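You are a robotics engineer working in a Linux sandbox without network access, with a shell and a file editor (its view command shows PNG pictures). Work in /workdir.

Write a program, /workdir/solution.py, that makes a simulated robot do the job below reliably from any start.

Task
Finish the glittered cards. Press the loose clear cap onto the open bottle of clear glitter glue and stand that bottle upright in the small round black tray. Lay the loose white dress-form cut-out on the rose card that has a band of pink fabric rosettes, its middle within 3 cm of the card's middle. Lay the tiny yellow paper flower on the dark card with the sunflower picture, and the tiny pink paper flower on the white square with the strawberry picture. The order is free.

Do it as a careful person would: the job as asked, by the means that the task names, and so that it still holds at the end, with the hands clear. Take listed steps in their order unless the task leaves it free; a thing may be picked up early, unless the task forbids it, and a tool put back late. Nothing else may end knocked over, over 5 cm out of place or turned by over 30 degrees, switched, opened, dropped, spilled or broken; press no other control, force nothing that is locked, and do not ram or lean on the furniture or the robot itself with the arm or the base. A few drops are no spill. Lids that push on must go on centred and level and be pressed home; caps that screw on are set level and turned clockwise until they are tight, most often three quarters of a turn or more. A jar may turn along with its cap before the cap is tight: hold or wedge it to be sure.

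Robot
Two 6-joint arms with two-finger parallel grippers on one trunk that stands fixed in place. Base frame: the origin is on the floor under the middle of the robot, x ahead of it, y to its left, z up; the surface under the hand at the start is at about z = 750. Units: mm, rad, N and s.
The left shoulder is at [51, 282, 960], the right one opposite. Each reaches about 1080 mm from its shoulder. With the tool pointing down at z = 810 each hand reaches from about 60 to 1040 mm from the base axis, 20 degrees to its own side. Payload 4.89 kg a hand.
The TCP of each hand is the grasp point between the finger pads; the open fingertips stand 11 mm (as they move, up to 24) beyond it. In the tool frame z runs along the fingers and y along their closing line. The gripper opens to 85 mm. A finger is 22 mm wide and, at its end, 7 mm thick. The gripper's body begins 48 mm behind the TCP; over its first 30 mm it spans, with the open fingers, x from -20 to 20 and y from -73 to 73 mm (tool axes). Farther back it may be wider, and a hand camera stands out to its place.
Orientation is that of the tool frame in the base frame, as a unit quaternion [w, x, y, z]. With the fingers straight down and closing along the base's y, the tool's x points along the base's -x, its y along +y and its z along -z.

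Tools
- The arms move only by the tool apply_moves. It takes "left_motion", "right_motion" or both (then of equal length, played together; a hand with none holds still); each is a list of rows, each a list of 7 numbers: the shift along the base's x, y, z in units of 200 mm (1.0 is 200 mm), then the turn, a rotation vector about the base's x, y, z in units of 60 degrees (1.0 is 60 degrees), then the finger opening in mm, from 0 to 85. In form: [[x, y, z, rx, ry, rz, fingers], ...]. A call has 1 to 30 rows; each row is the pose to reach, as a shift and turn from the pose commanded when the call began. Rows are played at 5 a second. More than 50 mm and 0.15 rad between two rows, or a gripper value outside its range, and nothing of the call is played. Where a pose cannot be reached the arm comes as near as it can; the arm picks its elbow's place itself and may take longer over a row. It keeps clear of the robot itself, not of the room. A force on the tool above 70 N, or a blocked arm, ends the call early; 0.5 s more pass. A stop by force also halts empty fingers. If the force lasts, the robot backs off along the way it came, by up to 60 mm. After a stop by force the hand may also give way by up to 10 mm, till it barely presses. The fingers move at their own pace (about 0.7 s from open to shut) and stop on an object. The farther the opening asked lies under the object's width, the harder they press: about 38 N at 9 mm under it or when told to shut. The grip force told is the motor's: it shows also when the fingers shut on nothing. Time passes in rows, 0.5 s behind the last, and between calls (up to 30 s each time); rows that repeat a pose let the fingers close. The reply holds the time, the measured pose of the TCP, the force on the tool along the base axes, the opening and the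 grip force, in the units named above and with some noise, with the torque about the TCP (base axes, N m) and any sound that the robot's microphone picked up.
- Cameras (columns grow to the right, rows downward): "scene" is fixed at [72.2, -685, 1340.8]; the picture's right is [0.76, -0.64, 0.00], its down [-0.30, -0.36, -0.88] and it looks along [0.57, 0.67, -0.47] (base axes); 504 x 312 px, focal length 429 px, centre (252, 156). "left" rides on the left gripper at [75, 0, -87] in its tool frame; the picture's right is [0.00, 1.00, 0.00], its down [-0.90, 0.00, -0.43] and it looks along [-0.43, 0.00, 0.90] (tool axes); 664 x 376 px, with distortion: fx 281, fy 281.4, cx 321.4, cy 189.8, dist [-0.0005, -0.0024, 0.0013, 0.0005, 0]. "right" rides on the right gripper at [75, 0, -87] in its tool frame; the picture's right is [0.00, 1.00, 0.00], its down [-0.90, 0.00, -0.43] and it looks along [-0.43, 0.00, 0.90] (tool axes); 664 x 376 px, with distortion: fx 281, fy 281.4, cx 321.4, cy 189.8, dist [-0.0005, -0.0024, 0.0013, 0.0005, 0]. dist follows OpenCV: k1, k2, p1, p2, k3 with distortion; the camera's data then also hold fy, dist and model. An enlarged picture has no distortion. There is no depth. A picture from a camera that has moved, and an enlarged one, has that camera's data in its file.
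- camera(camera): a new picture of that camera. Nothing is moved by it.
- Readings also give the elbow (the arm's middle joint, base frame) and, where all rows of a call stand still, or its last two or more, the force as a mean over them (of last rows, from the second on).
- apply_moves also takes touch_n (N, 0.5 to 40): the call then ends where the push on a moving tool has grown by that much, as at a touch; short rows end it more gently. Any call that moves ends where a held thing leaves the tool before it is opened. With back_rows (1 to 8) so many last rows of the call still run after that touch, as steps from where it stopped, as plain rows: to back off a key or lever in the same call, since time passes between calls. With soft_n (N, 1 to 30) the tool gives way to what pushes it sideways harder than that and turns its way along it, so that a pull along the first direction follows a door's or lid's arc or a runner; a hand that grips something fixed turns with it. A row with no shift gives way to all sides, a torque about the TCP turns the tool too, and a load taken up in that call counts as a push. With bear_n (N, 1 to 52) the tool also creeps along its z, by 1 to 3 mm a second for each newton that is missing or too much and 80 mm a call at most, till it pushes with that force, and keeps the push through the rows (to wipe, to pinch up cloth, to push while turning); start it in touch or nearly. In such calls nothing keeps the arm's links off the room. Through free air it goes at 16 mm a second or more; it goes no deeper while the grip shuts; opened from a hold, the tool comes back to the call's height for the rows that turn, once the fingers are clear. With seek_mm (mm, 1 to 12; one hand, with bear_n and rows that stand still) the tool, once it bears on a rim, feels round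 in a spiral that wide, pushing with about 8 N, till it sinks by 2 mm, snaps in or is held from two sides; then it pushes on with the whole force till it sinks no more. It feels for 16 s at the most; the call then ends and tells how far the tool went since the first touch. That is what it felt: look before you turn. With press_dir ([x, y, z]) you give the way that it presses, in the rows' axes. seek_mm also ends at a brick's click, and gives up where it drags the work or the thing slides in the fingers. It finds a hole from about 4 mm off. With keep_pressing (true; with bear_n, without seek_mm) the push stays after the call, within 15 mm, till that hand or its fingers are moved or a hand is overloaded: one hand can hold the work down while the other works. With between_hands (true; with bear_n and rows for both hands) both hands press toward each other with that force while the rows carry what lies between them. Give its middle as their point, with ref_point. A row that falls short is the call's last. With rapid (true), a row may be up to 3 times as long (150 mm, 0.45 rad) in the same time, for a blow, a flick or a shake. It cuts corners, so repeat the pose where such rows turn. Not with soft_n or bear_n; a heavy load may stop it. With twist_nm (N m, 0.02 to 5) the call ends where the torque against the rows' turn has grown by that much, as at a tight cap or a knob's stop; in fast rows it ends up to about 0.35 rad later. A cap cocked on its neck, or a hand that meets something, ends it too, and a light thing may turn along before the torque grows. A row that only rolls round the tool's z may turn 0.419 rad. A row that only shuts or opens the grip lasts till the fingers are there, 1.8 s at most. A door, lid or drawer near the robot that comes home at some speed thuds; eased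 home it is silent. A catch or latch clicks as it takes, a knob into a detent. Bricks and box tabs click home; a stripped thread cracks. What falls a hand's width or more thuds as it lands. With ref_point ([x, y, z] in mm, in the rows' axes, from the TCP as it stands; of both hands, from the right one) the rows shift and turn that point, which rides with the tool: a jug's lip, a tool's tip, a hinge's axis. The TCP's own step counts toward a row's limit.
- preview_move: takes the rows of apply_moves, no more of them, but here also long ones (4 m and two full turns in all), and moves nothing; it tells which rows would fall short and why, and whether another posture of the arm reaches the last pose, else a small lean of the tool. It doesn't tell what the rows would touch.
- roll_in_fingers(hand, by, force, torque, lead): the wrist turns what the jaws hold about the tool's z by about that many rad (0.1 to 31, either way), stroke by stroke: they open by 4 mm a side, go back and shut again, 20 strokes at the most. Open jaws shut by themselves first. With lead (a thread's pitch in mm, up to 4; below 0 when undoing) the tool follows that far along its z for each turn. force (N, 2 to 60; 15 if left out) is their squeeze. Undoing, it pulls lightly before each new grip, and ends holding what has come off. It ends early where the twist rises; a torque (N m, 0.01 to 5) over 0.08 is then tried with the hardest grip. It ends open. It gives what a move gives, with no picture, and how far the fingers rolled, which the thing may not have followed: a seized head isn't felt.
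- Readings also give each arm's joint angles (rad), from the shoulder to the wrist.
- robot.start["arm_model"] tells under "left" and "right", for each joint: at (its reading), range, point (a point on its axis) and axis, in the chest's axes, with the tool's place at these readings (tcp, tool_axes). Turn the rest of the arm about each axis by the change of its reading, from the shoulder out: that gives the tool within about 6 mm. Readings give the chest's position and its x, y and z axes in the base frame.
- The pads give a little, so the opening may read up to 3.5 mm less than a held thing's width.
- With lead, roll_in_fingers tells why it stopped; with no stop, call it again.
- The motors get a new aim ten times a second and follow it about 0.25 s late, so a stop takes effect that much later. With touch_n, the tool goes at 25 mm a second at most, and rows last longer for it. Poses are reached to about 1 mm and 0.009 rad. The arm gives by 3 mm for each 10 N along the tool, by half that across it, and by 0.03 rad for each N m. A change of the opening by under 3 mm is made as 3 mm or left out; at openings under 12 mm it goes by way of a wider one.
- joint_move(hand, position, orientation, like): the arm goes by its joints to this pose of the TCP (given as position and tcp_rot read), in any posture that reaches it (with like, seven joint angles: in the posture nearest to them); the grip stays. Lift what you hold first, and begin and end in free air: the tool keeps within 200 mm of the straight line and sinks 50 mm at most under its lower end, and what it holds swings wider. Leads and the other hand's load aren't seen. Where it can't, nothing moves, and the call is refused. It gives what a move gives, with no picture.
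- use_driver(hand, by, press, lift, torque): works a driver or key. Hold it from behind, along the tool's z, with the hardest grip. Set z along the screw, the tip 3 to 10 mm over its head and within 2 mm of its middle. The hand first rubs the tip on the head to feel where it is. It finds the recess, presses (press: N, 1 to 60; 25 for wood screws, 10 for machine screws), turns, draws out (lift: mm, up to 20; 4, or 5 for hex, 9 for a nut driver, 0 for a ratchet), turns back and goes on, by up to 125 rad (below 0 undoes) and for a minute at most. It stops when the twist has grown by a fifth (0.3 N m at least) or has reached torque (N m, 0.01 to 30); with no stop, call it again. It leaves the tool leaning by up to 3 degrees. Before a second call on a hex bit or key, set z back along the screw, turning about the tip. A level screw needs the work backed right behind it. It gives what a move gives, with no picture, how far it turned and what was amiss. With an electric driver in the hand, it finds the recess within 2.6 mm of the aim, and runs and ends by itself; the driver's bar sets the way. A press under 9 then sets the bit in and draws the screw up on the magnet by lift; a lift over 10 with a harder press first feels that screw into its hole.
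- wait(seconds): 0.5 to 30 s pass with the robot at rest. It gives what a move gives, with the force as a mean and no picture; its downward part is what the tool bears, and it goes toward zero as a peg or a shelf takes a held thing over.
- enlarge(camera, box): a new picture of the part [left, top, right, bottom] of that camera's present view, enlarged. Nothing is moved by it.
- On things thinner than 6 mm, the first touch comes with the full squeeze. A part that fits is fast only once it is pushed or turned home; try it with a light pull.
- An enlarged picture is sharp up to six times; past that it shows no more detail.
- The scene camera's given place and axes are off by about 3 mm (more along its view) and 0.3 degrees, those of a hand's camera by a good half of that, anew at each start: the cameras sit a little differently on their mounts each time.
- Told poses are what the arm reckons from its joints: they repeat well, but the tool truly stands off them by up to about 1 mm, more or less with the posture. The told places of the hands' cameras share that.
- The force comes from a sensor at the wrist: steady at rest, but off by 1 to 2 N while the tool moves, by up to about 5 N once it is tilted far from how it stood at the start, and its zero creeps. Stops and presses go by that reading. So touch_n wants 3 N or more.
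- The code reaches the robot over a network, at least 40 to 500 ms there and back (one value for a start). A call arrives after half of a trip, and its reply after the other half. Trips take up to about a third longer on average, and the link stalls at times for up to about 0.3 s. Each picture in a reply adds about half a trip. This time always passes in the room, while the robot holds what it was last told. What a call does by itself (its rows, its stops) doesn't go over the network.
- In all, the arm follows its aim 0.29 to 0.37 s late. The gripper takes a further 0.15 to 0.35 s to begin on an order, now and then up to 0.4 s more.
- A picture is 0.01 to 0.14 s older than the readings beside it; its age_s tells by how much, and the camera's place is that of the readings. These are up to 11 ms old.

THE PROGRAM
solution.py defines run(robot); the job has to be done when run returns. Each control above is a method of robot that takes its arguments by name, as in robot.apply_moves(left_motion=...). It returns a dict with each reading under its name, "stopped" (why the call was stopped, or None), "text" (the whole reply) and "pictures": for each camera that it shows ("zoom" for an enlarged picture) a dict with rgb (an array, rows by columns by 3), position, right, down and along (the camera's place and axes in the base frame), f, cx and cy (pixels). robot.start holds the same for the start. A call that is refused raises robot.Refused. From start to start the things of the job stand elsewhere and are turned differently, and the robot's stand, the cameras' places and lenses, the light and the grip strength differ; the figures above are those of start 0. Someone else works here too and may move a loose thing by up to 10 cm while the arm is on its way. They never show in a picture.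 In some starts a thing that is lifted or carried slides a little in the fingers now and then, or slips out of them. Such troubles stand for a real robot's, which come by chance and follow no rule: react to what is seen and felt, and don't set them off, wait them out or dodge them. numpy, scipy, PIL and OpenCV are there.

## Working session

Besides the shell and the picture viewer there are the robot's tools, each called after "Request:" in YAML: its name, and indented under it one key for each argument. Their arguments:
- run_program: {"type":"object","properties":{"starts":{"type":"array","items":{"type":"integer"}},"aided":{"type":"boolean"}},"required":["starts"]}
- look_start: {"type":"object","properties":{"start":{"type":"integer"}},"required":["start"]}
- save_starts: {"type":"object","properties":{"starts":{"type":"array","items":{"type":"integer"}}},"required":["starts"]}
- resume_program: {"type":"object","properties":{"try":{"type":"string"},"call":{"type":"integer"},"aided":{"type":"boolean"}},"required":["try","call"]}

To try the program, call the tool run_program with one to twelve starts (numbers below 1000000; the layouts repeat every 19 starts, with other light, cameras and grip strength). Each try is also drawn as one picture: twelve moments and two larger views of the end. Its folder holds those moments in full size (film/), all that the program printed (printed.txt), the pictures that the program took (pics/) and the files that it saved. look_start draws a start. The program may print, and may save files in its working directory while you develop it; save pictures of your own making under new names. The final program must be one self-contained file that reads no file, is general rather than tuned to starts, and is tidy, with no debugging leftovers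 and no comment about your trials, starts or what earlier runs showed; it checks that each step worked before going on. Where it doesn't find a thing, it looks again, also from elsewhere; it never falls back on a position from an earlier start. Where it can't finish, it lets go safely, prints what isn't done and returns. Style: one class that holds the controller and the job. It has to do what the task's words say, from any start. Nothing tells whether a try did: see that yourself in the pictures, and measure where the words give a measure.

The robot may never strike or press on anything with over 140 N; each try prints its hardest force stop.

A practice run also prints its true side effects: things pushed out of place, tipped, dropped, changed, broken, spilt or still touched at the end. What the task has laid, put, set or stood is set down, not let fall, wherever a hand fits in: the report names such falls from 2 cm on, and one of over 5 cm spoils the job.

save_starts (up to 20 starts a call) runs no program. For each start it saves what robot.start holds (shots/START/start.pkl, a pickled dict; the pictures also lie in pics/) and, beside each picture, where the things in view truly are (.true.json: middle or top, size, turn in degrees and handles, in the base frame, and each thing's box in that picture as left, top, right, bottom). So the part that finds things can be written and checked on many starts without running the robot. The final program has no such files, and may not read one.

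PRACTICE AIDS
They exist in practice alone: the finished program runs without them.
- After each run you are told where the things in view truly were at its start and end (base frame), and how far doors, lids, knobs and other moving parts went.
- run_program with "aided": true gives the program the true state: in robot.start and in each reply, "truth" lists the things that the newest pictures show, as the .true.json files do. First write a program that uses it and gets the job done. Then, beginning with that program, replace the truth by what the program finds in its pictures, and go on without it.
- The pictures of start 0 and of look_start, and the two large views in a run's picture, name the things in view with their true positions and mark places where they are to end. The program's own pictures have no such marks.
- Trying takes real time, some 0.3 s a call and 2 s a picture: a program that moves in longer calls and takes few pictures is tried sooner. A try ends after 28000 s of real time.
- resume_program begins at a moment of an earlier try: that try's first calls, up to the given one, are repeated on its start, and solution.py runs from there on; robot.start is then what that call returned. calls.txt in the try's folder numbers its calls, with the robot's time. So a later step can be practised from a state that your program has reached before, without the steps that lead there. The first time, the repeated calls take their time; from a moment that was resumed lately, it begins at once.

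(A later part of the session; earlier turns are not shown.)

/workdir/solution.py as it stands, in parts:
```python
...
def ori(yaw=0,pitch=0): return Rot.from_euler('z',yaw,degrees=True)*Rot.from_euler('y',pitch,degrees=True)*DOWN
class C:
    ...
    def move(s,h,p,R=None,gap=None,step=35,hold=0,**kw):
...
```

View /workdir/pics/a.png

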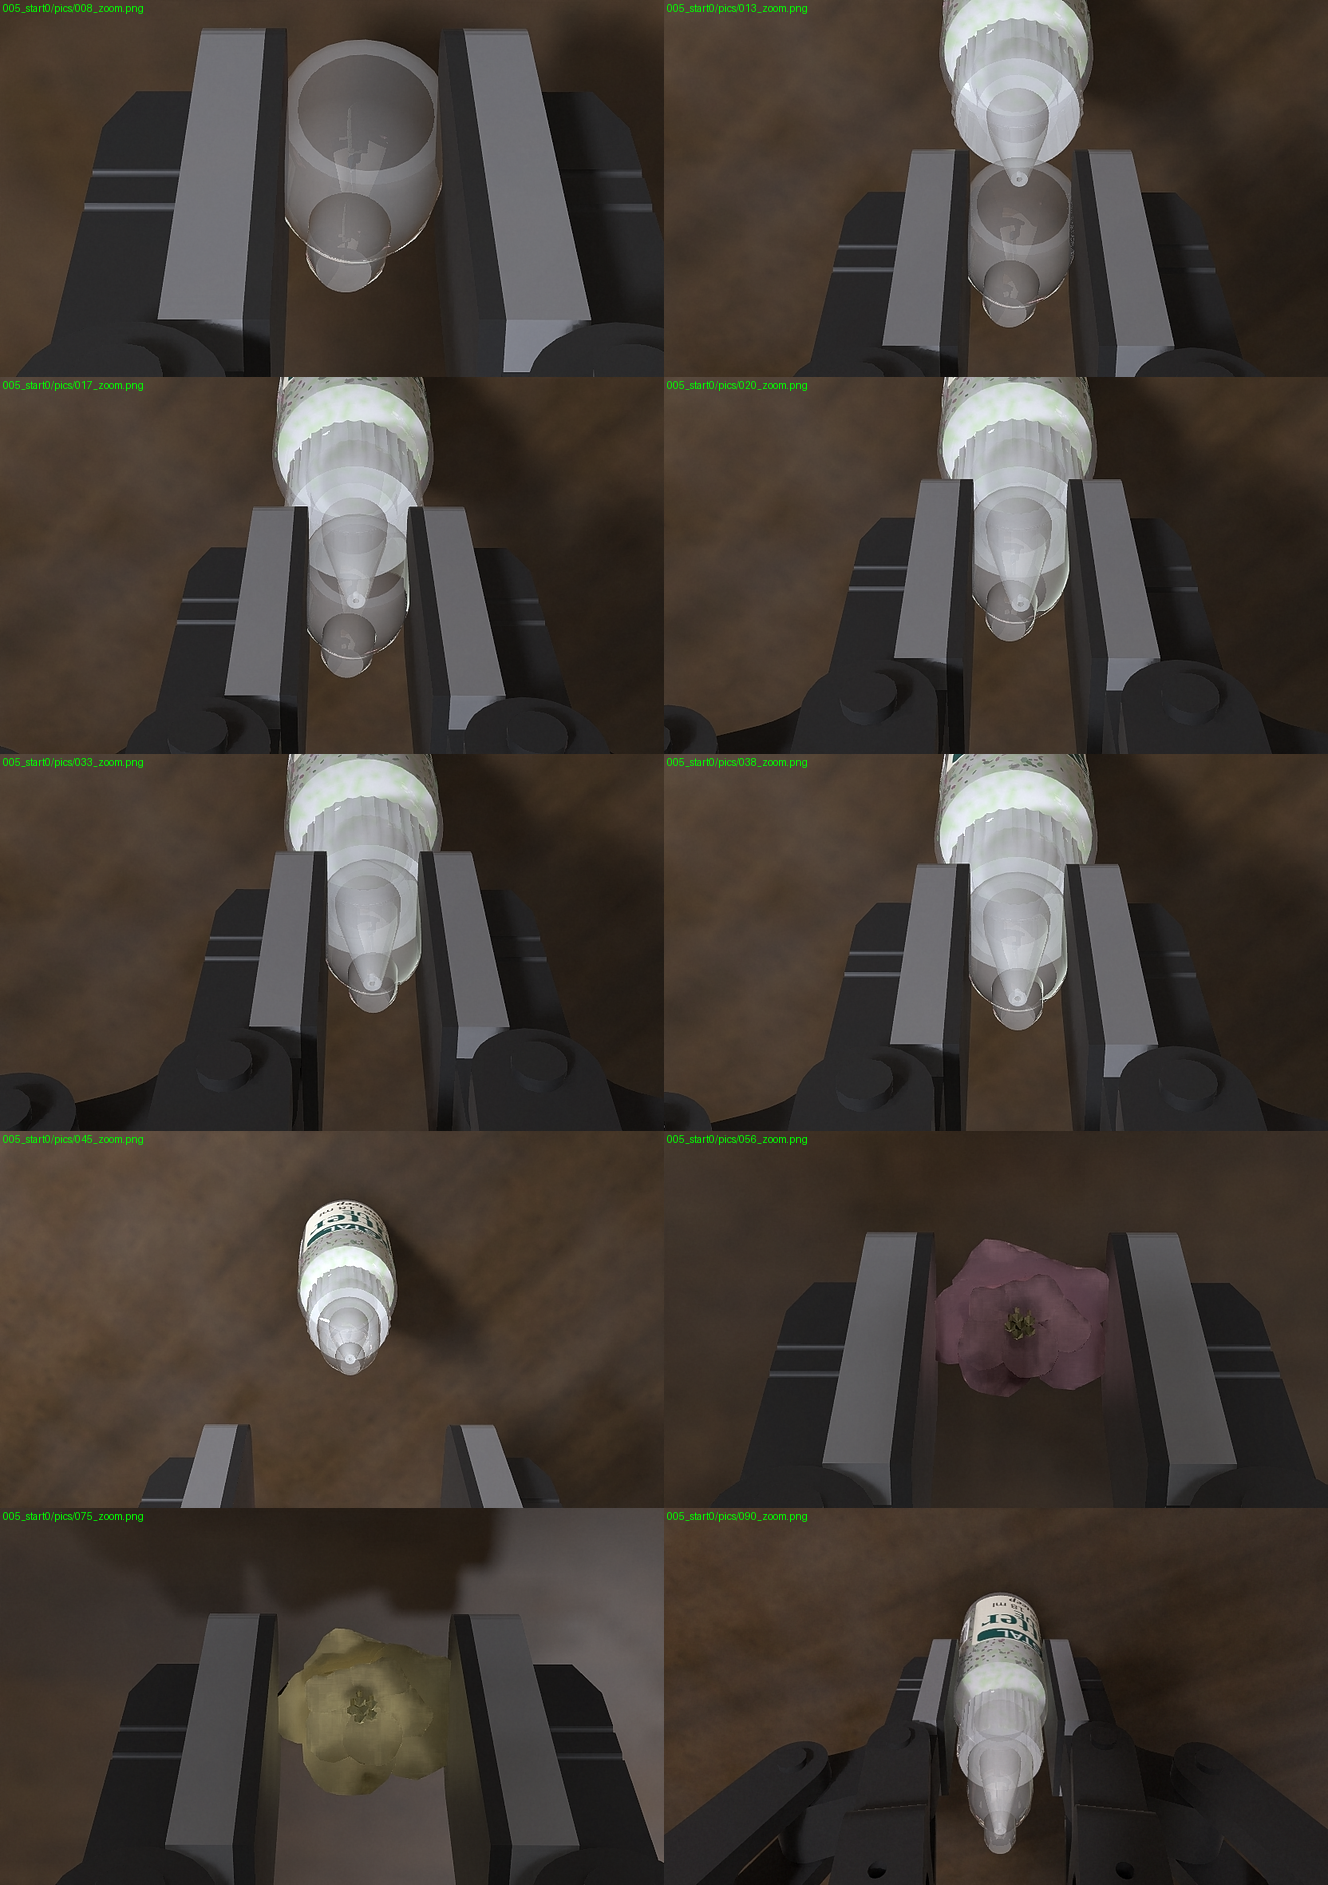

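```bash
cd /workdir && cat base.txt > solution.py; cat >> solution.py <<'E'
def run(robot):
    c=C(robot)
    T=[t for t in robot.start['truth'] if t['name']=='paint tray' and 'top' in t][0]['top']
    o=np.array(T)-[884,167,757]
    B=[t for t in robot.start['truth'] if t['name']=='glitter glue bottle' and t['centre'][0]<700][0]['centre']
    P=dict(cap=o+[500,-200,758],bottle=np.array(B),pink=o+[480,-20,753],yellow=o+[580,-20,753],dress=o+[538,80,753],rose=o+[825,28,758],sun=o+[758,-99,752],straw=o+[876,-184,751],tray=o+[884,167,760])
    S=dict(cap=60,bottle=120,pink=60,yellow=60,dress=130,rose=220,sun=200,straw=140,tray=140)
    log=[]
    def look(h,tag):
        p=c.look(h);log.append((tag,h,c.gap[h],p));return p
    def zoom(h,k,tag):
        p=c.pic[h];d=P[k]-p['position'];z=d@p['along']
        u=p['cx']+p['f']*(d@p['right'])/z;v=p['cy']+p['f']*(d@p['down'])/z;r=max(31,S[k]/2*p['f']/z)
        if not(10<u<654 and 10<v<300): return
        u=np.clip(u,r*1.76,664-r*1.76);v=np.clip(v,r,376-r)
        q=robot.enlarge(camera=h,box=[int(max(0,u-r*1.76)),int(max(0,v-r)),int(min(664,u+r*1.76)),int(min(376,v+r))])['pictures']['zoom']
        log.append((tag+':'+k,h,c.gap[h],q))
    c.move('right',[330,-260,1020],ori(0,0),step=45)
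    c.move('left',[330,200,1020],ori(0,0),step=45)
    look('right','near');look('left','near')
    for k in ['cap','bottle']: zoom('right',k,'near')
    for k in ['pink','dress']: zoom('left',k,'near')
    c.move('right',[560,-260,1020],ori(0,-20),step=45)
    c.move('left',[560,200,1020],ori(0,-20),step=45)
    look('right','far');look('left','far')
    for k in ['sun','straw']: zoom('right',k,'far')
    for k in ['rose','tray']: zoom('left',k,'far')
    c.move('left',[400,450,950],ori(0,0),step=45)
    c.move('right',[500,-260,875],ori(0,0),step=45)
    for k in ['cap','bottle','pink','yellow','sun','straw']:
        c.move('right',[P[k][0],P[k][1],875],ori(0,0),step=45)
        look('right','hover '+k);zoom('right',k,'hover')
    c.move('right',[500,-400,875],ori(0,0),step=45)
    c.move('right',[400,-450,950],ori(0,0),step=45)
    for k in ['dress','rose','tray']:
        c.move('left',[P[k][0],P[k][1],875],ori(0,0),step=45)
        look('left','hover '+k);zoom('left',k,'hover')
    pickle.dump((P,log),open('data.pkl','wb'))
E
```

```text
(no output)
```

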